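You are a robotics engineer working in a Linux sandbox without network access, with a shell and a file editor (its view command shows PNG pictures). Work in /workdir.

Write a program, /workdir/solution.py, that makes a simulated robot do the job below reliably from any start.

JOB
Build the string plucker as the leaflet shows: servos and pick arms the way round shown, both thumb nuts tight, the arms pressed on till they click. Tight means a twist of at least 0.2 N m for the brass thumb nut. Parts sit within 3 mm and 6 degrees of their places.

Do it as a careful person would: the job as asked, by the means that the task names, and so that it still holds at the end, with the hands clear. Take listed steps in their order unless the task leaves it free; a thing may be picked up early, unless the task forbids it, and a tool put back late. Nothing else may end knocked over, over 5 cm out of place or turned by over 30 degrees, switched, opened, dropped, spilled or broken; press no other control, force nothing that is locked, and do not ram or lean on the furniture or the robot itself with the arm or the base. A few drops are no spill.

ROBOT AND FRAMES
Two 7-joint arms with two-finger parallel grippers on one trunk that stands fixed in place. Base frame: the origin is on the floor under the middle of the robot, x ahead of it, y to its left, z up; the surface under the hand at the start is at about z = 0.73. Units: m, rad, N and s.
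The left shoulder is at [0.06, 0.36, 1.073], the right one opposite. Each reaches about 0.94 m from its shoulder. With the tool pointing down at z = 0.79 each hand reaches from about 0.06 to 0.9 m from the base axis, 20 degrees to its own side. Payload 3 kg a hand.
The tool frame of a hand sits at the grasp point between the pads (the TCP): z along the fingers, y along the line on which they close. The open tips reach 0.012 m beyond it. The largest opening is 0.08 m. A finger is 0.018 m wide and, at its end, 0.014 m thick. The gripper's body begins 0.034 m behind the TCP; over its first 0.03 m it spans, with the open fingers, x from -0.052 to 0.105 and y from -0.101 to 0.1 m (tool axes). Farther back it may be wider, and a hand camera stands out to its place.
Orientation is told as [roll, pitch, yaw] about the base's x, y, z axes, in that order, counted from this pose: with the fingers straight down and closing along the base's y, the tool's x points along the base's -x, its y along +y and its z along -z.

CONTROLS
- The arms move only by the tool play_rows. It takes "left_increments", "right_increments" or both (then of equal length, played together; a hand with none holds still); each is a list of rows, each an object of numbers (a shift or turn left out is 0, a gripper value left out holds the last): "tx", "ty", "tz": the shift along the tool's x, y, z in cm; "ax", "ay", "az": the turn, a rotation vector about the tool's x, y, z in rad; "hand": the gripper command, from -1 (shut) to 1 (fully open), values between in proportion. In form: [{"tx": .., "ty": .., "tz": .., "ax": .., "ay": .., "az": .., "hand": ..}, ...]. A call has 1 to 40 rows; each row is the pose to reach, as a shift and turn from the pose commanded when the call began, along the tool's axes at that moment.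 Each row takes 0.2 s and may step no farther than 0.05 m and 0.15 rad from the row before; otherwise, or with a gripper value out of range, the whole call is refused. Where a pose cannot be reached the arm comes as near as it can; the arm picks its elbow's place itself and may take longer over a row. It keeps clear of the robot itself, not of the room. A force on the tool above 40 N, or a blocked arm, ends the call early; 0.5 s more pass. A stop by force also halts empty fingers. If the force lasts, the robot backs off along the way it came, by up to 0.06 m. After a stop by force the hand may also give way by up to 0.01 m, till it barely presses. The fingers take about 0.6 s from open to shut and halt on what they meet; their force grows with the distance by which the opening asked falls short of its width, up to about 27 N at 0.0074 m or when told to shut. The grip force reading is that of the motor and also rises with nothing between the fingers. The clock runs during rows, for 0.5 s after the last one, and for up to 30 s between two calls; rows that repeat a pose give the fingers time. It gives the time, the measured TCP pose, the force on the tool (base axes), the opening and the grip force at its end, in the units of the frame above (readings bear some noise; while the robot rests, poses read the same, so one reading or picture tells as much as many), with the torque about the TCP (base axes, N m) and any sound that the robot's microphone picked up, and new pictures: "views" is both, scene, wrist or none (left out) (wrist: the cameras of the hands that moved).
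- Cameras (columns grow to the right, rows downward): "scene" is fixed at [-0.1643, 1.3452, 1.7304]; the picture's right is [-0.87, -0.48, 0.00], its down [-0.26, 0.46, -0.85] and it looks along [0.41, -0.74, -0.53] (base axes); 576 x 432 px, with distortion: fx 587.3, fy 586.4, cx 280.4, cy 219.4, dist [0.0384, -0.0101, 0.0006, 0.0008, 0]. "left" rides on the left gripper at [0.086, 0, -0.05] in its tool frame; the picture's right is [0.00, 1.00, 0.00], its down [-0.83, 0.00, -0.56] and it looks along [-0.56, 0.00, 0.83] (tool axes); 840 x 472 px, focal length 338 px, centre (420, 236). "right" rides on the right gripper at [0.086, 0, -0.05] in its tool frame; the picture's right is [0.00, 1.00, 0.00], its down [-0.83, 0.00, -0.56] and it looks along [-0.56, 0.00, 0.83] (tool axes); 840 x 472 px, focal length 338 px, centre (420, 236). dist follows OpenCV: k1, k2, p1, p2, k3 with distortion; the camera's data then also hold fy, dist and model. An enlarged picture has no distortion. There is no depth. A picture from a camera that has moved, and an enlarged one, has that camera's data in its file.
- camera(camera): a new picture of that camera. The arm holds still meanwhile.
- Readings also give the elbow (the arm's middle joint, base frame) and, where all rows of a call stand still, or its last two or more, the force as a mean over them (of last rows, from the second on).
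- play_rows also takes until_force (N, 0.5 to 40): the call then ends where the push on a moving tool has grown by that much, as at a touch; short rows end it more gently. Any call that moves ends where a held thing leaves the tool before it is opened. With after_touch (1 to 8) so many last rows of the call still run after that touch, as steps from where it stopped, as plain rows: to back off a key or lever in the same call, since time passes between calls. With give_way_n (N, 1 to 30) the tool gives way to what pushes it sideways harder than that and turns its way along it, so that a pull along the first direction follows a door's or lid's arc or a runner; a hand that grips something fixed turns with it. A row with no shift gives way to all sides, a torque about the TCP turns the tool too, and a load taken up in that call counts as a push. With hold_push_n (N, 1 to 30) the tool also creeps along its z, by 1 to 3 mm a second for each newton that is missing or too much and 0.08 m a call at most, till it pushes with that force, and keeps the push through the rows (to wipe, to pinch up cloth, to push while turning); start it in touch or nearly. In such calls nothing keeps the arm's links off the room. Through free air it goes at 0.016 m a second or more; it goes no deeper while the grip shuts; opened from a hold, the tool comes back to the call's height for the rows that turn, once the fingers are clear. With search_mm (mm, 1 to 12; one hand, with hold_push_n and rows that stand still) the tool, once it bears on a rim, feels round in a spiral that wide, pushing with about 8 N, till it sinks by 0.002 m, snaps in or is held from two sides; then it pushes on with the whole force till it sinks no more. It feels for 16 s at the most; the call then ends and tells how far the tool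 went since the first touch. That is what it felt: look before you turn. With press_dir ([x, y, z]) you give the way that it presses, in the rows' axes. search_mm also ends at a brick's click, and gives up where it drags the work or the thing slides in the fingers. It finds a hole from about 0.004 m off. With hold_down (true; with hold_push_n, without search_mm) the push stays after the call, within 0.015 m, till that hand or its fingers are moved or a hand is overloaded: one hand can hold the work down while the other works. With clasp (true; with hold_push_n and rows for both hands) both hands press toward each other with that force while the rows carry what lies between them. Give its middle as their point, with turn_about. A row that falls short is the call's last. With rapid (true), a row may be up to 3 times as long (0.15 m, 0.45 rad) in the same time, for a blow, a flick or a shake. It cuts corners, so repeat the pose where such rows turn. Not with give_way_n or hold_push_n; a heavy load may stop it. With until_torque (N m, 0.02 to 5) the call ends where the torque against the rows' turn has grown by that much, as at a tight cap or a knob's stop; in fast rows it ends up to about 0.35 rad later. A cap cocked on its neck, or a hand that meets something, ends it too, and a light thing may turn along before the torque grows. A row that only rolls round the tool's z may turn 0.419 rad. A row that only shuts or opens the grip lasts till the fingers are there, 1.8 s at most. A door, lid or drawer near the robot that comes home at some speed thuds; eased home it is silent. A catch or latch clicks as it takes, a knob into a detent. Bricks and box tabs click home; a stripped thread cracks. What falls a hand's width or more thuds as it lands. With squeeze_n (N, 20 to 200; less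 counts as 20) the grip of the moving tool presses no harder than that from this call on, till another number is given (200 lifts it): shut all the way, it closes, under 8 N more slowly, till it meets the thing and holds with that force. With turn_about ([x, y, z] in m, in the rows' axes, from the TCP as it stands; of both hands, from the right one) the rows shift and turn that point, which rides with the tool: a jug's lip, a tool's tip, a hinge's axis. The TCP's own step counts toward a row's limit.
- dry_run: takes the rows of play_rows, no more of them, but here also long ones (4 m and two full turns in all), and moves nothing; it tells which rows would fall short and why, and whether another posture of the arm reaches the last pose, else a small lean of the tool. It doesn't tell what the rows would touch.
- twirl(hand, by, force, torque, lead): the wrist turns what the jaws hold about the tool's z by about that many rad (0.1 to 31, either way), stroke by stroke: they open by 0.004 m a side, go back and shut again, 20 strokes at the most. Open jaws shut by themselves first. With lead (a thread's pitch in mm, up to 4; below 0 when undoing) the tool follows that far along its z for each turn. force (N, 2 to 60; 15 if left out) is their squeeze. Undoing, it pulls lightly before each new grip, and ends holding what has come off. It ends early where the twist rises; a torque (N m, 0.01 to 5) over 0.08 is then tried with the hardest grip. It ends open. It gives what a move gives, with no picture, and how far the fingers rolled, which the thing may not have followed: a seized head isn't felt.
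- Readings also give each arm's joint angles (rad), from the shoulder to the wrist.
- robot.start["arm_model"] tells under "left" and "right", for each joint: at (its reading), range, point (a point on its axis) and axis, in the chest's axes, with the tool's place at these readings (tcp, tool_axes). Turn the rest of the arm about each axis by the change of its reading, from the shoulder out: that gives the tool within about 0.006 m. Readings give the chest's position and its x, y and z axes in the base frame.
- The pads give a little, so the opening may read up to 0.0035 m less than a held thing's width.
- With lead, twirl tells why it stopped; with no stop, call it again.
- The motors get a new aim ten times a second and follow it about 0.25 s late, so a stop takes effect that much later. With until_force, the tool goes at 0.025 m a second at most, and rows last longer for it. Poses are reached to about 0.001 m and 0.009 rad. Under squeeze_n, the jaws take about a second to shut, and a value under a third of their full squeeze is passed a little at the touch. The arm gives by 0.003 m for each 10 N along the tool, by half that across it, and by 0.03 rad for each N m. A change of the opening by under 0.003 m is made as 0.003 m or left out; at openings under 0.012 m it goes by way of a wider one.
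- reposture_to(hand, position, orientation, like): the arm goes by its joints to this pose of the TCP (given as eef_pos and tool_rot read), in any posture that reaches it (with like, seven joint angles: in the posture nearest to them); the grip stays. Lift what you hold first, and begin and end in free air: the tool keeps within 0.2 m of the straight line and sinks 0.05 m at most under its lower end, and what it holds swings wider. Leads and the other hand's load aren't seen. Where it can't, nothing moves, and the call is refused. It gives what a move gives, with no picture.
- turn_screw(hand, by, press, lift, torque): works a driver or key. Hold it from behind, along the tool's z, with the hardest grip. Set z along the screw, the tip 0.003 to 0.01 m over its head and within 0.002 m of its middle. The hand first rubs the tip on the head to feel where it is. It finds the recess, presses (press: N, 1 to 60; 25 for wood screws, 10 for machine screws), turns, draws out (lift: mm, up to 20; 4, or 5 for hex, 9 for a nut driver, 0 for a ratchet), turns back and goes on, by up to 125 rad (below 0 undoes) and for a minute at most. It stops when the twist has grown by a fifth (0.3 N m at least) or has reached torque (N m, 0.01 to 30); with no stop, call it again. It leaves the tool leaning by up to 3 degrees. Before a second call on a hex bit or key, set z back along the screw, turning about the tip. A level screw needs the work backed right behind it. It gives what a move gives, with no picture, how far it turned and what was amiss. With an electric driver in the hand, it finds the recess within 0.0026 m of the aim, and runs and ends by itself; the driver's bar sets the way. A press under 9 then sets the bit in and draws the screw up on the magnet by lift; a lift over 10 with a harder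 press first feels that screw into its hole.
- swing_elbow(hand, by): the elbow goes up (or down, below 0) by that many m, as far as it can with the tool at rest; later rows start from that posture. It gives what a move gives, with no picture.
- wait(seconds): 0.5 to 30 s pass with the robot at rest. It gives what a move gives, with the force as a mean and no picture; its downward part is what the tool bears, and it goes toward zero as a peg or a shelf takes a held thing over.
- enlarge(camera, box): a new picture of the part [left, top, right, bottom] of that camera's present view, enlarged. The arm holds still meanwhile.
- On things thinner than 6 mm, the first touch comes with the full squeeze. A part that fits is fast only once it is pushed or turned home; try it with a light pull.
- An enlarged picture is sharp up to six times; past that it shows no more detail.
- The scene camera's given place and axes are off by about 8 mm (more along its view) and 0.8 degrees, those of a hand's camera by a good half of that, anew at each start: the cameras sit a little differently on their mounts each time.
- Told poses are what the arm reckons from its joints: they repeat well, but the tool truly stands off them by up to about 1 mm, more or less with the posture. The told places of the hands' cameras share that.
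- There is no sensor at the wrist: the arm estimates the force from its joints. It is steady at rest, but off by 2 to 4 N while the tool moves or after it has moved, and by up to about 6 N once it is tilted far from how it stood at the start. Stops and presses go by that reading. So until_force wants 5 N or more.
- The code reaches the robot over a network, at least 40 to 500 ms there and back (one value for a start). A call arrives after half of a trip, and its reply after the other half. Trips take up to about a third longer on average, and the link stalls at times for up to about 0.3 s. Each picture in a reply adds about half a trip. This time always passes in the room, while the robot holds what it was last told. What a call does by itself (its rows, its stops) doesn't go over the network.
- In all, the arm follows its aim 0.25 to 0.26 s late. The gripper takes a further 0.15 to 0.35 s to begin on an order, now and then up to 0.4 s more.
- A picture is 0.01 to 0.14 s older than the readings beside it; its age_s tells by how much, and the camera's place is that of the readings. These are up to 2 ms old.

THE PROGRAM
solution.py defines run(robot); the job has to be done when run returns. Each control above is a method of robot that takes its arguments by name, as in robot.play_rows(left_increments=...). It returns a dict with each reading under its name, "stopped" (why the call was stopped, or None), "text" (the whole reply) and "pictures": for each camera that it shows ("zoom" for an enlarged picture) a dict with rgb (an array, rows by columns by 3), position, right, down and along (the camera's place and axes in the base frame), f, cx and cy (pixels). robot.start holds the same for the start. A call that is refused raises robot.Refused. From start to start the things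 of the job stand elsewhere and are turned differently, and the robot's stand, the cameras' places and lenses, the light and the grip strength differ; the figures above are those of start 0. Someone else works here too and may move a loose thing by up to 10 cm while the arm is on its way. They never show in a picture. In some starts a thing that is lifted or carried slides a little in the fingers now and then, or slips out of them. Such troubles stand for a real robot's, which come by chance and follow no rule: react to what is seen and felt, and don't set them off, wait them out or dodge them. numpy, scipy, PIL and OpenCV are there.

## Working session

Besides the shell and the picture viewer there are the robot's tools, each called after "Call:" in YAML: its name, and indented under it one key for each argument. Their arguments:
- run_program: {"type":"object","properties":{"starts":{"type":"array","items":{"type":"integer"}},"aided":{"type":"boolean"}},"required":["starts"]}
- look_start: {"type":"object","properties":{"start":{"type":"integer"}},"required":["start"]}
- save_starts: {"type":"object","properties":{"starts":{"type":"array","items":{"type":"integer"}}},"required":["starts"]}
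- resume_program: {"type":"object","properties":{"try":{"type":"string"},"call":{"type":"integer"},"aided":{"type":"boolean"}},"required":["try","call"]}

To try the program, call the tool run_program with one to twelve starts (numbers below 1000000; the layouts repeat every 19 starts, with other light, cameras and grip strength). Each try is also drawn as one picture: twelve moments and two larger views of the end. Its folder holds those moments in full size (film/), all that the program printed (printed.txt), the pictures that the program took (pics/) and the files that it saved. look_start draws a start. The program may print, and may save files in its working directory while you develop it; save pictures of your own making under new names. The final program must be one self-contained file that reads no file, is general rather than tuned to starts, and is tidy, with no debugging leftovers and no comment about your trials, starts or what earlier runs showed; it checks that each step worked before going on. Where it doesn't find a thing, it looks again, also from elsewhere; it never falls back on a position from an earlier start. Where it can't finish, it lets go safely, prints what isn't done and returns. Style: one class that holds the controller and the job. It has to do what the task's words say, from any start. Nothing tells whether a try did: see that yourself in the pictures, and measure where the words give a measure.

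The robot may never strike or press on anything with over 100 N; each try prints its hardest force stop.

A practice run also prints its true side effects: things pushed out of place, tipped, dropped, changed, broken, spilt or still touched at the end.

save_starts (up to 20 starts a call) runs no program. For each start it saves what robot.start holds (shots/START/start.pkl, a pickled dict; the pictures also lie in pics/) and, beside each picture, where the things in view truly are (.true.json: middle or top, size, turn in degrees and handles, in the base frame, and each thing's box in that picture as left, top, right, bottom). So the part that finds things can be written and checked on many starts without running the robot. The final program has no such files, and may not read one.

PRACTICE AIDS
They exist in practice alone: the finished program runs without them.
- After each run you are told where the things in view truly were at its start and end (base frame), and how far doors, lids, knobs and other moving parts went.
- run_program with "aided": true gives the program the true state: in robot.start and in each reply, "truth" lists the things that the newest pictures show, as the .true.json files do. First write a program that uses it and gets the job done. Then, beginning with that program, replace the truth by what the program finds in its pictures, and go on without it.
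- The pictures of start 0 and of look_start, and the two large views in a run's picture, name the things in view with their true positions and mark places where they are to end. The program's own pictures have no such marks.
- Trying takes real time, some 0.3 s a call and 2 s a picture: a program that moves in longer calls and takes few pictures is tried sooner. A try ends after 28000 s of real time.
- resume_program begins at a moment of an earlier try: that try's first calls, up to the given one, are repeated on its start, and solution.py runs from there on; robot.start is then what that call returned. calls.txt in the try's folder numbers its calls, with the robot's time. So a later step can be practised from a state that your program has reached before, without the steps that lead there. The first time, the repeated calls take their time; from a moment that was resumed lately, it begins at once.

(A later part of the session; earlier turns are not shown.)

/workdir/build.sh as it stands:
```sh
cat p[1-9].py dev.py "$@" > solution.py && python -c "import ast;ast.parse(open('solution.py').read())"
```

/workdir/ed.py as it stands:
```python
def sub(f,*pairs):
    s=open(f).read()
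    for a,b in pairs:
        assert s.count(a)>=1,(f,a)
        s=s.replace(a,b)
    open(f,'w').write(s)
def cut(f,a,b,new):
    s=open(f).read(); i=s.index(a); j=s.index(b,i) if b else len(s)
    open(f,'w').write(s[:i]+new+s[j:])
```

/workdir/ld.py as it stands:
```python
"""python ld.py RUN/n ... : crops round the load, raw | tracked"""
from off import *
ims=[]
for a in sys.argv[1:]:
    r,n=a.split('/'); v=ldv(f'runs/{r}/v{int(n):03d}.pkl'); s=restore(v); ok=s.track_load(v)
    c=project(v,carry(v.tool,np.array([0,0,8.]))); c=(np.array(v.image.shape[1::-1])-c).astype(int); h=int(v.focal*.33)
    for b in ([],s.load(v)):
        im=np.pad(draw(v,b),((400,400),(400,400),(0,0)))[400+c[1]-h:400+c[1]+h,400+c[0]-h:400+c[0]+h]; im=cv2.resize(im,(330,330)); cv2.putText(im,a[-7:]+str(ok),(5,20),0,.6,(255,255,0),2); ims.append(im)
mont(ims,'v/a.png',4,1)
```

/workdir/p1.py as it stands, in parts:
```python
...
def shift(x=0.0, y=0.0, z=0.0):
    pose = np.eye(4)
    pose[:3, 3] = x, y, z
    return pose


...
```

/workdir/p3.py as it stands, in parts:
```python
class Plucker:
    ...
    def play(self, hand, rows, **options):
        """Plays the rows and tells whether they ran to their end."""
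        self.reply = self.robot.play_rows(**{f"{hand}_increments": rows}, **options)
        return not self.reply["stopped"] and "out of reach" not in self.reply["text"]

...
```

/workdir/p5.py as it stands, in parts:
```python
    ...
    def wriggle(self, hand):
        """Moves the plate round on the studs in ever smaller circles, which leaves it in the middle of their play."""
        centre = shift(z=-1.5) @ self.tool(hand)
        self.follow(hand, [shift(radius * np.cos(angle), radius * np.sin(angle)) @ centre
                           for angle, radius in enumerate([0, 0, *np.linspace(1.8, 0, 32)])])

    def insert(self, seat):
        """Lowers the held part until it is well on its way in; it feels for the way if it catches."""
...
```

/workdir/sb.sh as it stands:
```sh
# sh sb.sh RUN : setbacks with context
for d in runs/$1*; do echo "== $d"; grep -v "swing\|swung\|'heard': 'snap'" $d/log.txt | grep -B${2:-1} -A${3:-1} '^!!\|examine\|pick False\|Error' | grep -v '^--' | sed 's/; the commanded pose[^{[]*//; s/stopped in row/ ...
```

```bash
cd /workdir && export OPENBLAS_NUM_THREADS=1; cat > /tmp/e.py <<'E'
import sys; sys.path.insert(0,'.')
from ed import *
sub('p5.py',("Moves the plate round on the studs in ever smaller circles, which leaves it in the middle of their play.","Rubs the held part round in ever smaller circles, with a light push, so that it finds its way."),
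("centre = shift(z=-1.5) @","centre = shift(z=-1.8) @"),("enumerate([0, 0, *np.linspace(1.8, 0, 32)])","enumerate(np.linspace(2.2, 0, 38))"))
E
python /tmp/e.py; python lint.py; sed -n '/def wriggle/,$p' p5.py; sh build.sh; sh sb.sh 032_start224 1 1 | head -40
```

```text
1558 lines 82139 chars
unused __init__
unused in free_spots {'self'}
    def wriggle(self, hand):
        """Rubs the held part round in ever smaller circles, with a light push, so that it finds its way."""
        centre = shift(z=-1.8) @ self.tool(hand)
        self.follow(hand, [shift(radius * np.cos(angle), radius * np.sin(angle)) @ centre
                           for angle, radius in enumerate(np.linspace(2.2, 0, 38))])

    def insert(self, seat):
        """Lowers the held part until it is well on its way in; it feels for the way if it catches."""
        hand, kind = self.held.hand, self.held.kind
        engaged = max(ENGAGED[kind], self.held.grasp.drop + 1)
        self.check_hold()
        for go in range(3 if kind == "plate" else 2):
            if self.height_over(seat) > engaged:
                if go and kind == "plate":
                    self.wriggle(hand)
                self.lower(hand, self.height_over(seat) + 5, 7)
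                self.check_hold()
        if self.height_over(seat) > engaged:
            self.play(hand, [{}] * 4, hold_push_n=10, search_mm=2, press_dir=(-self.tool(hand)[2, :3]).tolist())
        if not -3 < self.height_over(seat) < GUIDED[kind]:
            raise RuntimeError(f"the {kind} part did not go in")

== runs/032_start224
   #30 play_rows row 15 (left hand): the held thing left the tool{}
!! #30 line_up the left hand was held up: row 15 (left hand): the held thing left the tool
!! #30 mount_part the left hand was held up: row 15 (left hand): the held thing left the tool
  #46 examine True s(622,272,-100)0.74 z 6.54 up [-0.02 -1.   -0.01] cpu 11.41
#46 t=107 0 s(622,272,-100)0.74 left cost 13.29 w 43.1 tilt None [516.34  79.83 736.65 -17.57 -16.76  89.68] cpu 40.62
  #55 load [0.95, 0.95, 0.95, 0.66, 0.64] [ 1.21 -0.08 -1.64 -0.84  0.62 -0.34] op 42.2
  #73 examine True s(516,76,89)0.79 z -1.78 up [-0.01  0.    1.  ] cpu 12.12
#73 t=176 0 s(451,154,102)0.79 left cost 1.14 w 32 tilt 0 False cpu 54.46
   #103 play_rows row 17 (left hand): the held thing left the tool{}
!! #103 line_up the left hand was held up: row 17 (left hand): the held thing left the tool
!! #103 mount_part the left hand was held up: row 17 (left hand): the held thing left the tool
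  #119 examine True s(629,57,123)0.73 z 5.8 up [ 0.03 -1.    0.02] cpu 12.24
#119 t=266 1 s(629,57,123)0.73 right cost 11.68 w 42.94 tilt None [ 564.61   58.49  733.78    0.92   22.9  -136.64] cpu 76.24
  #129 load [0.95, 0.95, 0.88, 0.95, 0.95] [ 0.5  -0.15  0.03 -0.42  0.62 -0.27] op 41.8
  #146 examine True s(563,56,-141)0.81 z 0.06 up [0.01 0.   1.  ] cpu 11.88
#146 t=338 1 s(563,56,-141)0.81 left cost 1.25 w 32 tilt 0 False cpu 90.22
```

Call:
run_program:
  starts: [228,229,230,231,233,236,237,238,239,240,242,246]
  aided: false

```text
start 228: the program ran to its end; ended at 1637 s after 628 calls; force stops 0; side effects: none; picture: runs/035_start228/film.png
truly, at the start (base frame, m): plucker frame middle [0.645, 0.105, 0.753], turned -83.0 degrees; clamp plate middle [0.775, 0.11, 0.737], turned -90.0 degrees; mini servo middle [0.516, 0.178, 0.749], turned -1.0 degrees; mini servo middle [0.511, 0.398, 0.749], turned 42.0 degrees; mini servo middle [0.439, 0.143, 0.749], turned 69.0 degrees; mini servo middle [0.782, 0.307, 0.749], turned -139.0 degrees; mini servo middle [0.6, 0.351, 0.749], turned 83.0 degrees; mini servo middle [0.678, 0.441, 0.749], turned 127.0 degrees; pick arm middle [0.529, -0.128, 0.743], turned 66.0 degrees; pick arm middle [0.704, -0.117, 0.743], turned 108.0 degrees; pick arm middle [0.61, -0.109, 0.743], turned -137.0 degrees; pick arm middle [0.795, -0.077, 0.743], turned 65.0 degrees; pick arm middle [0.44, 0.074, 0.743], turned 98.0 degrees; pick arm middle [0.781, -0.21, 0.743], turned -73.0 degrees; brass thumb nut middle [0.507, 0.082, 0.737], turned 149.0 degrees; brass thumb nut middle [0.67, -0.273, 0.737], turned -21.0 degrees
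truly, at the end (base frame, m): plucker frame middle [0.644, 0.105, 0.753], turned -84.0 degrees; clamp plate middle [0.646, 0.106, 0.764], turned -84.0 degrees; mini servo middle [0.679, 0.057, 0.758], turned -84.0 degrees; mini servo middle [0.661, 0.121, 0.758], turned -83.0 degrees; mini servo middle [0.63, 0.118, 0.758], turned -84.0 degrees; mini servo middle [0.648, 0.053, 0.758], turned -84.0 degrees; mini servo middle [0.612, 0.183, 0.758], turned -83.0 degrees; mini servo middle [0.643, 0.186, 0.758], turned -84.0 degrees; pick arm middle [0.65, 0.033, 0.785], turned -84.0 degrees; pick arm middle [0.632, 0.098, 0.785], turned -83.0 degrees; pick arm middle [0.614, 0.162, 0.785], turned -84.0 degrees; pick arm middle [0.664, 0.101, 0.785], turned -83.0 degrees; pick arm middle [0.681, 0.037, 0.785], turned -83.0 degrees; pick arm middle [0.645, 0.166, 0.785], turned -84.0 degrees; brass thumb nut middle [0.633, 0.231, 0.769], turned -98.0 degrees; brass thumb nut middle [0.661, -0.02, 0.769], turned -165.0 degrees
The plucker is built.

start 229: the program ran to its end; ended at 1525 s after 675 calls; force stops 0; side effects: none; picture: runs/035_start229/film.png
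truly, at the start (base frame, m): plucker frame middle [0.681, 0.094, 0.753], turned 87.0 degrees; clamp plate middle [0.812, 0.013, 0.737], turned -87.0 degrees; mini servo middle [0.736, 0.327, 0.749], turned -167.0 degrees; mini servo middle [0.513, 0.332, 0.749], turned 132.0 degrees; mini servo middle [0.584, 0.285, 0.749], turned -14.0 degrees; mini servo middle [0.766, 0.255, 0.749], turned -83.0 degrees; mini servo middle [0.486, -0.027, 0.749], turned 81.0 degrees; mini servo middle [0.715, 0.382, 0.749], turned -141.0 degrees; pick arm middle [0.529, -0.116, 0.743], turned -172.0 degrees; pick arm middle [0.438, -0.16, 0.743], turned 123.0 degrees; pick arm middle [0.657, -0.32, 0.743], turned -152.0 degrees; pick arm middle [0.65, -0.188, 0.743], turned 67.0 degrees; pick arm middle [0.641, -0.268, 0.743], turned -88.0 degrees; pick arm middle [0.75, -0.302, 0.743], turned -18.0 degrees; brass thumb nut middle [0.627, -0.11, 0.737], turned 74.0 degrees; brass thumb nut middle [0.771, -0.191, 0.737], turned -149.0 degrees
truly, at the end (base frame, m): plucker frame middle [0.679, 0.093, 0.753], turned 86.0 degrees; clamp plate middle [0.677, 0.093, 0.764], turned 86.0 degrees; mini servo middle [0.666, 0.014, 0.758], turned 86.0 degrees; mini servo middle [0.654, 0.147, 0.758], turned 86.0 degrees; mini servo middle [0.66, 0.081, 0.758], turned 86.0 degrees; mini servo middle [0.697, 0.012, 0.758], turned 86.0 degrees; mini servo middle [0.686, 0.144, 0.758], turned 86.0 degrees; mini servo middle [0.692, 0.079, 0.758], turned 86.0 degrees; pick arm middle [0.699, 0.032, 0.785], turned 86.0 degrees; pick arm middle [0.693, 0.099, 0.785], turned 86.0 degrees; pick arm middle [0.687, 0.164, 0.785], turned 85.0 degrees; pick arm middle [0.667, 0.034, 0.785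], turned 85.0 degrees; pick arm middle [0.656, 0.167, 0.785], turned 86.0 degrees; pick arm middle [0.662, 0.101, 0.785], turned 86.0 degrees; brass thumb nut middle [0.685, 0.219, 0.769], turned 57.0 degrees; brass thumb nut middle [0.667, -0.032, 0.769], turned 18.0 degrees
The plucker is built.

start 230: the program ran to its end; ended at 1623 s after 645 calls; force stops 0; side effects: none; picture: runs/035_start230/film.png
truly, at the start (base frame, m): plucker frame middle [0.639, -0.068, 0.753], turned -88.0 degrees; clamp plate middle [0.767, -0.001, 0.737], turned -90.0 degrees; mini servo middle [0.7, 0.227, 0.749], turned -118.0 degrees; mini servo middle [0.617, 0.146, 0.749], turned -72.0 degrees; mini servo middle [0.659, 0.164, 0.749], turned 102.0 degrees; mini servo middle [0.535, 0.108, 0.749], turned 176.0 degrees; mini servo middle [0.499, -0.085, 0.749], turned -90.0 degrees; mini servo middle [0.663, 0.327, 0.749], turned -43.0 degrees; pick arm middle [0.528, -0.195, 0.743], turned 100.0 degrees; pick arm middle [0.444, -0.303, 0.743], turned -141.0 degrees; pick arm middle [0.496, -0.015, 0.743], turned 135.0 degrees; pick arm middle [0.651, -0.324, 0.743], turned -103.0 degrees; pick arm middle [0.516, -0.139, 0.743], turned 167.0 degrees; pick arm middle [0.803, -0.176, 0.743], turned 97.0 degrees; brass thumb nut middle [0.601, 0.212, 0.737], turned 90.0 degrees; brass thumb nut middle [0.502, -0.33, 0.737], turned 164.0 degrees
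truly, at the end (base frame, m): plucker frame middle [0.64, -0.067, 0.753], turned -89.0 degrees; clamp plate middle [0.642, -0.066, 0.764], turned -89.0 degrees; mini servo middle [0.614, 0.013, 0.758], turned -88.0 degrees; mini servo middle [0.626, -0.052, 0.758], turned -89.0 degrees; mini servo middle [0.646, 0.014, 0.758], turned -89.0 degrees; mini servo middle [0.67, -0.118, 0.758], turned -89.0 degrees; mini servo middle [0.658, -0.052, 0.758], turned -89.0 degrees; mini servo middle [0.639, -0.118, 0.758], turned -88.0 degrees; pick arm middle [0.639, -0.138, 0.785], turned -89.0 degrees; pick arm middle [0.627, -0.073, 0.785], turned -88.0 degrees; pick arm middle [0.615, -0.008, 0.785], turned -88.0 degrees; pick arm middle [0.646, -0.007, 0.785], turned -89.0 degrees; pick arm middle [0.659, -0.072, 0.785], turned -88.0 degrees; pick arm middle [0.671, -0.138, 0.785], turned -88.0 degrees; brass thumb nut middle [0.639, 0.059, 0.769], turned -160.0 degrees; brass thumb nut middle [0.646, -0.193, 0.769], turned 15.0 degrees
Setback: the fingers did not get hold of the green part.
The plucker is built.

start 231: the program ran to its end; ended at 1542 s after 647 calls; force stops 0; side effects: none; picture: runs/035_start231/film.png
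truly, at the start (base frame, m): plucker frame middle [0.666, 0.094, 0.753], turned 0.0 degrees; clamp plate middle [0.871, 0.09, 0.737], turned -91.0 degrees; mini servo middle [0.568, 0.267, 0.749], turned -15.0 degrees; mini servo middle [0.753, 0.289, 0.749], turned -144.0 degrees; mini servo middle [0.778, 0.218, 0.749], turned 66.0 degrees; mini servo middle [0.923, 0.367, 0.749], turned 149.0 degrees; mini servo middle [0.75, 0.386, 0.749], turned -133.0 degrees; mini servo middle [0.63, 0.248, 0.749], turned 132.0 degrees; pick arm middle [0.64, -0.104, 0.743], turned 72.0 degrees; pick arm middle [0.585, -0.145, 0.743], turned 17.0 degrees; pick arm middle [0.534, 0.005, 0.743], turned 40.0 degrees; pick arm middle [0.692, -0.096, 0.743], turned -143.0 degrees; pick arm middle [0.783, -0.102, 0.743], turned 180.0 degrees; pick arm middle [0.858, -0.302, 0.743], turned 86.0 degrees; brass thumb nut middle [0.831, 0.271, 0.737], turned -113.0 degrees; brass thumb nut middle [0.731, -0.022, 0.737], turned 37.0 degrees
truly, at the end (base frame, m): plucker frame middle [0.664, 0.092, 0.753], turned -1.0 degrees; clamp plate middle [0.664, 0.094, 0.764], turned -1.0 degrees; mini servo middle [0.717, 0.12, 0.758], turned -1.0 degrees; mini servo middle [0.651, 0.08, 0.758], turned -1.0 degrees; mini servo middle [0.584, 0.101, 0.758], turned -1.0 degrees; mini servo middle [0.584, 0.07, 0.758], turned 0.0 degrees; mini servo middle [0.717, 0.089, 0.758], turned -1.0 degrees; mini servo middle [0.651, 0.111, 0.758], turned -1.0 degrees; pick arm middle [0.671, 0.079, 0.785], turned -1.0 degrees; pick arm middle [0.604, 0.07, 0.785], turned -1.0 degrees; pick arm middle [0.737, 0.089, 0.785], turned -1.0 degrees; pick arm middle [0.605, 0.101, 0.785], turned -2.0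 degrees; pick arm middle [0.671, 0.111, 0.785], turned -1.0 degrees; pick arm middle [0.737, 0.12, 0.785], turned -1.0 degrees; brass thumb nut middle [0.79, 0.094, 0.769], turned 133.0 degrees; brass thumb nut middle [0.538, 0.097, 0.769], turned -6.0 degrees
Not done: one orange arm was not heard to click.

start 233: the program ran to its end; ended at 1845 s after 774 calls; force stops 0; side effects: none; picture: runs/035_start233/film.png
truly, at the start (base frame, m): plucker frame middle [0.739, -0.12, 0.753], turned -96.0 degrees; clamp plate middle [0.873, 0.036, 0.737], turned -89.0 degrees; mini servo middle [0.563, 0.017, 0.749], turned -70.0 degrees; mini servo middle [0.85, 0.244, 0.749], turned 61.0 degrees; mini servo middle [0.641, 0.296, 0.749], turned 104.0 degrees; mini servo middle [0.798, 0.391, 0.749], turned 36.0 degrees; mini servo middle [0.639, 0.169, 0.749], turned 30.0 degrees; mini servo middle [0.771, 0.253, 0.749], turned 60.0 degrees; pick arm middle [0.762, 0.161, 0.743], turned -160.0 degrees; pick arm middle [0.602, -0.083, 0.743], turned 148.0 degrees; pick arm middle [0.601, -0.204, 0.743], turned -47.0 degrees; pick arm middle [0.842, -0.262, 0.743], turned 77.0 degrees; pick arm middle [0.929, -0.204, 0.743], turned 92.0 degrees; pick arm middle [0.731, 0.077, 0.743], turned -10.0 degrees; brass thumb nut middle [0.706, 0.44, 0.737], turned 92.0 degrees; brass thumb nut middle [0.664, 0.095, 0.737], turned 151.0 degrees
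truly, at the end (base frame, m): plucker frame middle [0.737, -0.119, 0.753], turned -95.0 degrees; clamp plate middle [0.74, -0.119, 0.764], turned -95.0 degrees; mini servo middle [0.753, -0.04, 0.758], turned -95.0 degrees; mini servo middle [0.73, -0.17, 0.758], turned -95.0 degrees; mini servo middle [0.726, -0.104, 0.758], turned -95.0 degrees; mini servo middle [0.722, -0.037, 0.758], turned -95.0 degrees; mini servo middle [0.757, -0.107, 0.758], turned -95.0 degrees; mini servo middle [0.762, -0.173, 0.758], turned -95.0 degrees; pick arm middle [0.724, -0.124, 0.785], turned -96.0 degrees; pick arm middle [0.72, -0.057, 0.785], turned -96.0 degrees; pick arm middle [0.728, -0.19, 0.785], turned -96.0 degrees; pick arm middle [0.755, -0.127, 0.785], turned -96.0 degrees; pick arm middle [0.76, -0.193, 0.785], turned -96.0 degrees; pick arm middle [0.751, -0.06, 0.785], turned -96.0 degrees; brass thumb nut middle [0.729, -0.245, 0.769], turned 68.0 degrees; brass thumb nut middle [0.752, 0.006, 0.769], turned -94.0 degrees
The plucker is built.

start 236: the program ran to its end; ended at 1444 s after 608 calls; force stops 0; side effects: none; picture: runs/035_start236/film.png
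truly, at the start (base frame, m): plucker frame middle [0.654, -0.081, 0.753], turned -89.0 degrees; clamp plate middle [0.775, -0.09, 0.737], turned -90.0 degrees; mini servo middle [0.526, -0.156, 0.749], turned -25.0 degrees; mini servo middle [0.417, -0.049, 0.749], turned -108.0 degrees; mini servo middle [0.605, 0.121, 0.749], turned -48.0 degrees; mini servo middle [0.536, 0.013, 0.749], turned 102.0 degrees; mini servo middle [0.81, 0.18, 0.749], turned 19.0 degrees; mini servo middle [0.748, 0.158, 0.749], turned -8.0 degrees; pick arm middle [0.555, -0.08, 0.743], turned 83.0 degrees; pick arm middle [0.493, -0.293, 0.743], turned -135.0 degrees; pick arm middle [0.633, -0.287, 0.743], turned -160.0 degrees; pick arm middle [0.563, -0.362, 0.743], turned -24.0 degrees; pick arm middle [0.77, -0.389, 0.743], turned 170.0 degrees; pick arm middle [0.663, -0.503, 0.743], turned 140.0 degrees; brass thumb nut middle [0.684, 0.118, 0.737], turned -151.0 degrees; brass thumb nut middle [0.553, -0.437, 0.737], turned -83.0 degrees
truly, at the end (base frame, m): plucker frame middle [0.651, -0.08, 0.753], turned -89.0 degrees; clamp plate middle [0.653, -0.08, 0.764], turned -89.0 degrees; mini servo middle [0.638, -0.066, 0.758], turned -89.0 degrees; mini servo middle [0.657, 0.0, 0.758], turned -89.0 degrees; mini servo middle [0.681, -0.131, 0.758], turned -89.0 degrees; mini servo middle [0.669, -0.066, 0.758], turned -89.0 degrees; mini servo middle [0.65, -0.132, 0.758], turned -89.0 degrees; mini servo middle [0.626, -0.001, 0.758], turned -89.0 degrees; pick arm middle [0.65, -0.152, 0.785], turned -89.0 degrees; pick arm middle [0.626, -0.021, 0.785], turned -88.0 degrees; pick arm middle [0.638, -0.087, 0.785], turned -90.0 degrees; pick arm middle [0.658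, -0.02, 0.785], turned -89.0 degrees; pick arm middle [0.682, -0.151, 0.785], turned -89.0 degrees; pick arm middle [0.67, -0.086, 0.785], turned -88.0 degrees; brass thumb nut middle [0.651, 0.046, 0.769], turned 72.0 degrees; brass thumb nut middle [0.657, -0.206, 0.769], turned -113.0 degrees
Not done: one green arm was not heard to click.

start 237: the program ran to its end; ended at 1729 s after 712 calls; force stops 0; side effects: none; picture: runs/035_start237/film.png
truly, at the start (base frame, m): plucker frame middle [0.758, -0.025, 0.753], turned -87.0 degrees; clamp plate middle [0.875, -0.04, 0.737], turned -90.0 degrees; mini servo middle [0.564, 0.039, 0.749], turned 82.0 degrees; mini servo middle [0.913, 0.219, 0.749], turned -124.0 degrees; mini servo middle [0.648, 0.008, 0.749], turned 6.0 degrees; mini servo middle [0.756, 0.279, 0.749], turned 122.0 degrees; mini servo middle [0.517, 0.15, 0.749], turned 136.0 degrees; mini servo middle [0.725, 0.191, 0.749], turned 155.0 degrees; pick arm middle [0.551, -0.28, 0.743], turned 163.0 degrees; pick arm middle [0.689, -0.241, 0.743], turned 34.0 degrees; pick arm middle [0.586, -0.095, 0.743], turned -123.0 degrees; pick arm middle [0.903, -0.334, 0.743], turned -24.0 degrees; pick arm middle [0.492, -0.096, 0.743], turned -123.0 degrees; pick arm middle [0.752, -0.38, 0.743], turned 52.0 degrees; brass thumb nut middle [0.664, 0.058, 0.737], turned 160.0 degrees; brass thumb nut middle [0.651, -0.033, 0.737], turned 3.0 degrees
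truly, at the end (base frame, m): plucker frame middle [0.758, -0.026, 0.753], turned -87.0 degrees; clamp plate middle [0.76, -0.026, 0.764], turned -87.0 degrees; mini servo middle [0.79, -0.076, 0.758], turned -87.0 degrees; mini servo middle [0.759, -0.078, 0.758], turned -87.0 degrees; mini servo middle [0.776, -0.011, 0.758], turned -87.0 degrees; mini servo middle [0.744, -0.012, 0.758], turned -87.0 degrees; mini servo middle [0.73, 0.053, 0.758], turned -87.0 degrees; mini servo middle [0.762, 0.055, 0.758], turned -87.0 degrees; pick arm middle [0.745, -0.033, 0.785], turned -87.0 degrees; pick arm middle [0.76, -0.098, 0.785], turned -87.0 degrees; pick arm middle [0.732, 0.033, 0.785], turned -87.0 degrees; pick arm middle [0.791, -0.096, 0.785], turned -87.0 degrees; pick arm middle [0.763, 0.034, 0.785], turned -87.0 degrees; pick arm middle [0.777, -0.031, 0.785], turned -87.0 degrees; brass thumb nut middle [0.754, 0.1, 0.769], turned -86.0 degrees; brass thumb nut middle [0.768, -0.151, 0.769], turned -7.0 degrees
The plucker is built.

start 238: the program ran to its end; ended at 1390 s after 619 calls; force stops 0; side effects: none; picture: runs/035_start238/film.png
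truly, at the start (base frame, m): plucker frame middle [0.653, -0.046, 0.753], turned -90.0 degrees; clamp plate middle [0.762, -0.074, 0.737], turned -89.0 degrees; mini servo middle [0.548, 0.07, 0.749], turned -170.0 degrees; mini servo middle [0.758, 0.118, 0.749], turned -144.0 degrees; mini servo middle [0.685, 0.176, 0.749], turned 163.0 degrees; mini servo middle [0.548, 0.246, 0.749], turned -4.0 degrees; mini servo middle [0.421, 0.168, 0.749], turned 47.0 degrees; mini servo middle [0.626, 0.225, 0.749], turned 22.0 degrees; pick arm middle [0.521, -0.373, 0.743], turned -17.0 degrees; pick arm middle [0.546, -0.091, 0.743], turned 130.0 degrees; pick arm middle [0.622, -0.226, 0.743], turned -162.0 degrees; pick arm middle [0.58, -0.362, 0.743], turned 67.0 degrees; pick arm middle [0.448, -0.254, 0.743], turned -157.0 degrees; pick arm middle [0.468, -0.139, 0.743], turned -150.0 degrees; brass thumb nut middle [0.487, 0.231, 0.737], turned 173.0 degrees; brass thumb nut middle [0.85, -0.364, 0.737], turned 74.0 degrees
truly, at the end (base frame, m): plucker frame middle [0.652, -0.047, 0.753], turned -90.0 degrees; clamp plate middle [0.654, -0.047, 0.764], turned -90.0 degrees; mini servo middle [0.681, -0.099, 0.758], turned -90.0 degrees; mini servo middle [0.639, -0.033, 0.758], turned -90.0 degrees; mini servo middle [0.67, -0.033, 0.758], turned -90.0 degrees; mini servo middle [0.649, -0.099, 0.758], turned -90.0 degrees; mini servo middle [0.628, 0.033, 0.758], turned -90.0 degrees; mini servo middle [0.66, 0.033, 0.758], turned -90.0 degrees; pick arm middle [0.628, 0.013, 0.785], turned -90.0 degrees; pick arm middle [0.649, -0.119, 0.785], turned -91.0 degrees; pick arm middle [0.639, -0.053, 0.785], turned -90.0 degrees; pick arm middle [0.68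, -0.119, 0.785], turned -90.0 degrees; pick arm middle [0.67, -0.053, 0.785], turned -90.0 degrees; pick arm middle [0.66, 0.013, 0.785], turned -90.0 degrees; brass thumb nut middle [0.655, 0.079, 0.769], turned -83.0 degrees; brass thumb nut middle [0.654, -0.173, 0.769], turned 41.0 degrees
Setback: the right hand was held up: stopped in row 10 (right hand): the held thing left the tool; the commanded pose is now the measured one.
The plucker is built.

start 239: the program ran to its end; ended at 1526 s after 645 calls; force stops 0; side effects: none; picture: runs/035_start239/film.png
truly, at the start (base frame, m): plucker frame middle [0.64, 0.013, 0.753], turned -93.0 degrees; clamp plate middle [0.773, 0.003, 0.737], turned -93.0 degrees; mini servo middle [0.544, 0.147, 0.749], turned -2.0 degrees; mini servo middle [0.442, 0.114, 0.749], turned 107.0 degrees; mini servo middle [0.719, 0.334, 0.749], turned 57.0 degrees; mini servo middle [0.48, 0.019, 0.749], turned 70.0 degrees; mini servo middle [0.572, 0.289, 0.749], turned -142.0 degrees; mini servo middle [0.738, 0.248, 0.749], turned -89.0 degrees; pick arm middle [0.771, -0.259, 0.743], turned -179.0 degrees; pick arm middle [0.534, -0.017, 0.743], turned 134.0 degrees; pick arm middle [0.728, -0.364, 0.743], turned -106.0 degrees; pick arm middle [0.586, -0.186, 0.743], turned 37.0 degrees; pick arm middle [0.358, -0.175, 0.743], turned -61.0 degrees; pick arm middle [0.551, -0.306, 0.743], turned -167.0 degrees; brass thumb nut middle [0.68, 0.262, 0.737], turned 175.0 degrees; brass thumb nut middle [0.707, -0.192, 0.737], turned -173.0 degrees
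truly, at the end (base frame, m): plucker frame middle [0.638, 0.012, 0.753], turned -93.0 degrees; clamp plate middle [0.641, 0.012, 0.764], turned -93.0 degrees; mini servo middle [0.634, -0.039, 0.758], turned -93.0 degrees; mini servo middle [0.665, -0.042, 0.758], turned -93.0 degrees; mini servo middle [0.651, 0.091, 0.758], turned -93.0 degrees; mini servo middle [0.658, 0.025, 0.758], turned -93.0 degrees; mini servo middle [0.627, 0.027, 0.758], turned -93.0 degrees; mini servo middle [0.62, 0.093, 0.758], turned -93.0 degrees; pick arm middle [0.619, 0.073, 0.785], turned -93.0 degrees; pick arm middle [0.632, -0.06, 0.785], turned -93.0 degrees; pick arm middle [0.626, 0.007, 0.785], turned -93.0 degrees; pick arm middle [0.664, -0.062, 0.785], turned -93.0 degrees; pick arm middle [0.657, 0.005, 0.785], turned -93.0 degrees; pick arm middle [0.65, 0.071, 0.785], turned -93.0 degrees; brass thumb nut middle [0.648, 0.138, 0.769], turned -137.0 degrees; brass thumb nut middle [0.635, -0.114, 0.769], turned 110.0 degrees
Setback: the servo part slipped.
The plucker is built.

start 240: the program ran to its end; ended at 1440 s after 623 calls; force stops 0; side effects: none; picture: runs/035_start240/film.png
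truly, at the start (base frame, m): plucker frame middle [0.768, -0.1, 0.753], turned -89.0 degrees; clamp plate middle [0.875, -0.09, 0.737], turned -90.0 degrees; mini servo middle [0.581, -0.095, 0.749], turned -58.0 degrees; mini servo middle [0.736, 0.18, 0.749], turned -117.0 degrees; mini servo middle [0.65, 0.218, 0.749], turned -55.0 degrees; mini servo middle [0.643, 0.075, 0.749], turned -76.0 degrees; mini servo middle [0.676, -0.105, 0.749], turned 153.0 degrees; mini servo middle [0.777, 0.11, 0.749], turned -122.0 degrees; pick arm middle [0.641, -0.443, 0.743], turned -60.0 degrees; pick arm middle [0.794, -0.284, 0.743], turned -125.0 degrees; pick arm middle [0.586, -0.189, 0.743], turned -164.0 degrees; pick arm middle [0.86, -0.3, 0.743], turned -156.0 degrees; pick arm middle [0.567, -0.236, 0.743], turned 143.0 degrees; pick arm middle [0.524, -0.29, 0.743], turned 53.0 degrees; brass thumb nut middle [0.851, 0.112, 0.737], turned -7.0 degrees; brass thumb nut middle [0.719, -0.367, 0.737], turned -154.0 degrees
truly, at the end (base frame, m): plucker frame middle [0.767, -0.1, 0.753], turned -90.0 degrees; clamp plate middle [0.77, -0.1, 0.764], turned -90.0 degrees; mini servo middle [0.775, -0.02, 0.758], turned -90.0 degrees; mini servo middle [0.766, -0.152, 0.758], turned -90.0 degrees; mini servo middle [0.744, -0.02, 0.758], turned -89.0 degrees; mini servo middle [0.797, -0.152, 0.758], turned -90.0 degrees; mini servo middle [0.786, -0.086, 0.758], turned -90.0 degrees; mini servo middle [0.755, -0.087, 0.758], turned -90.0 degrees; pick arm middle [0.755, -0.107, 0.785], turned -89.0 degrees; pick arm middle [0.766, -0.172, 0.785], turned -90.0 degrees; pick arm middle [0.744, -0.041, 0.785], turned -90.0 degrees; pick arm middle [0.797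, -0.172, 0.785], turned -90.0 degrees; pick arm middle [0.775, -0.04, 0.785], turned -90.0 degrees; pick arm middle [0.786, -0.106, 0.785], turned -90.0 degrees; brass thumb nut middle [0.77, 0.026, 0.769], turned 100.0 degrees; brass thumb nut middle [0.771, -0.226, 0.769], turned 176.0 degrees
The plucker is built.

start 242: the program ran to its end; ended at 1485 s after 617 calls; force stops 0; side effects: none; picture: runs/035_start242/film.png
truly, at the start (base frame, m): plucker frame middle [0.639, 0.006, 0.753], turned -95.0 degrees; clamp plate middle [0.765, -0.063, 0.737], turned -86.0 degrees; mini servo middle [0.492, 0.135, 0.749], turned -43.0 degrees; mini servo middle [0.386, 0.077, 0.749], turned 135.0 degrees; mini servo middle [0.633, 0.348, 0.749], turned 130.0 degrees; mini servo middle [0.533, -0.022, 0.749], turned -96.0 degrees; mini servo middle [0.515, 0.269, 0.749], turned 98.0 degrees; mini servo middle [0.602, 0.22, 0.749], turned -56.0 degrees; pick arm middle [0.83, -0.335, 0.743], turned 63.0 degrees; pick arm middle [0.723, -0.242, 0.743], turned -35.0 degrees; pick arm middle [0.464, -0.248, 0.743], turned -85.0 degrees; pick arm middle [0.648, -0.32, 0.743], turned 20.0 degrees; pick arm middle [0.532, -0.099, 0.743], turned -138.0 degrees; pick arm middle [0.406, -0.267, 0.743], turned -23.0 degrees; brass thumb nut middle [0.782, 0.112, 0.737], turned 97.0 degrees; brass thumb nut middle [0.721, -0.299, 0.737], turned 159.0 degrees
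truly, at the end (base frame, m): plucker frame middle [0.638, 0.006, 0.753], turned -95.0 degrees; clamp plate middle [0.64, 0.007, 0.764], turned -95.0 degrees; mini servo middle [0.622, 0.089, 0.758], turned -95.0 degrees; mini servo middle [0.658, 0.019, 0.758], turned -95.0 degrees; mini servo middle [0.627, 0.022, 0.758], turned -95.0 degrees; mini servo middle [0.662, -0.048, 0.758], turned -95.0 degrees; mini servo middle [0.653, 0.086, 0.758], turned -95.0 degrees; mini servo middle [0.631, -0.045, 0.758], turned -95.0 degrees; pick arm middle [0.629, -0.065, 0.785], turned -95.0 degrees; pick arm middle [0.62, 0.068, 0.785], turned -95.0 degrees; pick arm middle [0.625, 0.002, 0.785], turned -95.0 degrees; pick arm middle [0.656, -0.001, 0.785], turned -95.0 degrees; pick arm middle [0.651, 0.066, 0.785], turned -95.0 degrees; pick arm middle [0.661, -0.068, 0.785], turned -95.0 degrees; brass thumb nut middle [0.652, 0.132, 0.769], turned -157.0 degrees; brass thumb nut middle [0.63, -0.119, 0.769], turned -56.0 degrees
The plucker is built.

start 246: the program ran to its end; ended at 1707 s after 669 calls; force stops 0; side effects: none; picture: runs/035_start246/film.png
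truly, at the start (base frame, m): plucker frame middle [0.555, -0.108, 0.753], turned 177.0 degrees; clamp plate middle [0.775, -0.04, 0.737], turned -90.0 degrees; mini servo middle [0.452, 0.015, 0.749], turned -7.0 degrees; mini servo middle [0.745, 0.282, 0.749], turned -45.0 degrees; mini servo middle [0.584, 0.062, 0.749], turned 139.0 degrees; mini servo middle [0.636, 0.376, 0.749], turned 171.0 degrees; mini servo middle [0.714, 0.222, 0.749], turned 7.0 degrees; mini servo middle [0.588, 0.012, 0.749], turned -15.0 degrees; pick arm middle [0.746, -0.26, 0.743], turned 117.0 degrees; pick arm middle [0.69, 0.027, 0.743], turned 7.0 degrees; pick arm middle [0.534, -0.204, 0.743], turned 36.0 degrees; pick arm middle [0.612, -0.279, 0.743], turned -28.0 degrees; pick arm middle [0.803, -0.287, 0.743], turned 117.0 degrees; pick arm middle [0.683, -0.283, 0.743], turned 52.0 degrees; brass thumb nut middle [0.375, 0.081, 0.737], turned 76.0 degrees; brass thumb nut middle [0.595, -0.228, 0.737], turned -127.0 degrees
truly, at the end (base frame, m): plucker frame middle [0.557, -0.108, 0.753], turned 176.0 degrees; clamp plate middle [0.557, -0.11, 0.764], turned 176.0 degrees; mini servo middle [0.506, -0.101, 0.758], turned 176.0 degrees; mini servo middle [0.503, -0.133, 0.758], turned 176.0 degrees; mini servo middle [0.636, -0.122, 0.758], turned 175.0 degrees; mini servo middle [0.57, -0.127, 0.758], turned 175.0 degrees; mini servo middle [0.572, -0.096, 0.758], turned 176.0 degrees; mini servo middle [0.638, -0.091, 0.758], turned 176.0 degrees; pick arm middle [0.552, -0.094, 0.785], turned 176.0 degrees; pick arm middle [0.618, -0.089, 0.785], turned 175.0 degrees; pick arm middle [0.485, -0.1, 0.785], turned 175.0 degrees; pick arm middle [0.616,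 -0.121, 0.785], turned 175.0 degrees; pick arm middle [0.483, -0.131, 0.785], turned 176.0 degrees; pick arm middle [0.55, -0.126, 0.785], turned 176.0 degrees; brass thumb nut middle [0.431, -0.101, 0.769], turned 144.0 degrees; brass thumb nut middle [0.682, -0.121, 0.769], turned -48.0 degrees
Setback: the green part does not sit in the fingers as it should.
The plucker is built.
```

```bash
cd /workdir && ls && grep -n -B8 -A3 'press.*False' runs/035_start23[16]/log.txt | cut -c1-260
```

```text
_extra.py
bak1
bak2
bak2_keep
bak3
base.py
build.sh
cal9.pkl
cal9b.pkl
cases.pkl
cr.py
dev.py
e1.py
e2.py
e3.py
e4.py
e5.py
e6.py
ed.py
faults.py
k0.npy
ld.py
lg.sh
lint.py
m1.py
m2.py
m3.py
m4.py
m5.py
meas.py
off.py
p1.py
p2.py
p3.py
p4.py
p5.py
p6.py
pfit.py
pics
resume.py
resume2.py
runs
s0.py
s1.py
s2.py
s3.py
sb.sh
shots
solution.py
st.py
start0
sv.py
t1.py
t10.py
t11.py
t12.py
t13.py
t14.py
t15.py
t16.py
t17.py
t18.py
t19.py
t2.py
t20.py
t21.py
t22.py
t23.py
t24.py
t3.py
t4.py
t5.py
t6.py
t7.py
t8.py
t9.py
tools_mont.py
v
vw.py
runs/035_start231/log.txt-156-  #527 frame [0.82, 0.82, 0.82] [-0.3   1.89  0.86 -0.16 -0.42  0.14]
runs/035_start231/log.txt-157-  #530 load [0.96, 0.7, 0.77, 0.71, 0.74, 0.96, 0.96, 0.96, 0.71] [ 0.8  -0.05 -1.02 -0.16 -0.05 -0.51] op 12.8
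runs/035_start231/log.txt-158-  #530 frame [0.87, 0.88, 0.88] [-0.42 -0.13 -0.35 -0.04 -0.11 -0.02]
runs/035_start231/log.txt-159-  #535 lined [-0.73 -0.06  6.52 -0.37 -0.11  0.12]
runs/035_start231/log.txt-160-   #536 play_rows stopped in row 4 (right hand): the force on the tool changed by as much as was asked; the commanded pose now l {'heard': 'snap'}
runs/035_start231/log.txt-161-  #536 inserted 0.92
runs/035_start231/log.txt-162-  #539 frame [0.82, 0.81, 0.82] [ 0.4  -0.3   0.3   0.1   0.1   0.16]
runs/035_start231/log.txt-163-  #539 inspect [0.96] [-1.08  0.03  0.78 -0.77 -0.04 -0.92] True
runs/035_start231/log.txt:164:  #545 press 27 right lean 0.01 False
runs/035_start231/log.txt:165:  #552 press 30 right lean 0.01 False
runs/035_start231/log.txt-166-  #554 frame [0.81, 0.81, 0.81] [ 0.19  0.06  0.14 -0.17 -0.08 -0.11]
runs/035_start231/log.txt-167-  #554 inspect [0.93] [-0.91  0.12  0.62 -0.52  0.18 -0.32] True
runs/035_start231/log.txt-168-#554 t=1345 13 o(638,-113,39)0.80 right cost 2.93 w 14 tilt 0 False cpu 151.4
--
runs/035_start236/log.txt-109-  #412 frame [0.8, 0.8, 0.8] [-0.1  -0.82 -0.97  0.15  0.19 -0.22]
runs/035_start236/log.txt-110-  #415 load [0.99, 0.75, 0.66, 0.57, 0.57, 0.99, 0.99, 0.99, 0.82] [ 0.96 -0.   -0.87  0.09  0.13  0.23] op 12.9
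runs/035_start236/log.txt-111-  #415 frame [0.94, 0.94, 0.94] [-0.18 -0.46  0.67  0.48  0.02 -0.33]
runs/035_start236/log.txt-112-  #420 lined [-0.04  0.59  6.39 -0.17 -0.25  0.1 ]
runs/035_start236/log.txt-113-   #421 play_rows stopped in row 4 (right hand): the force on the tool changed by as much as was asked; the commanded pose now l {'heard': 'snap'}
runs/035_start236/log.txt-114-  #421 inserted 0.4
runs/035_start236/log.txt-115-  #424 frame [0.8, 0.81, 0.81] [ 0.65  0.52  0.41 -0.2  -0.3   0.36]
runs/035_start236/log.txt-116-  #424 inspect [0.98] [ 0.31  0.02  0.15 -0.49 -0.36 -0.22] True
runs/035_start236/log.txt:117:  #432 press 27 right lean 0.01 False
runs/035_start236/log.txt:118:  #439 press 30 right lean 0.01 False
runs/035_start236/log.txt-119-  #441 frame [0.76, 0.77, 0.77] [-0.66  0.05 -1.59 -0.83  0.37 -0.02]
runs/035_start236/log.txt-120-  #441 inspect [0.96] [ 0.53  0.15  1.44  0.43 -0.67  0.06] True
runs/035_start236/log.txt-121-#441 t=1104 10 g(673,-510,141)0.92 right cost 1.53 w 14 tilt 0 False cpu 96.95
```

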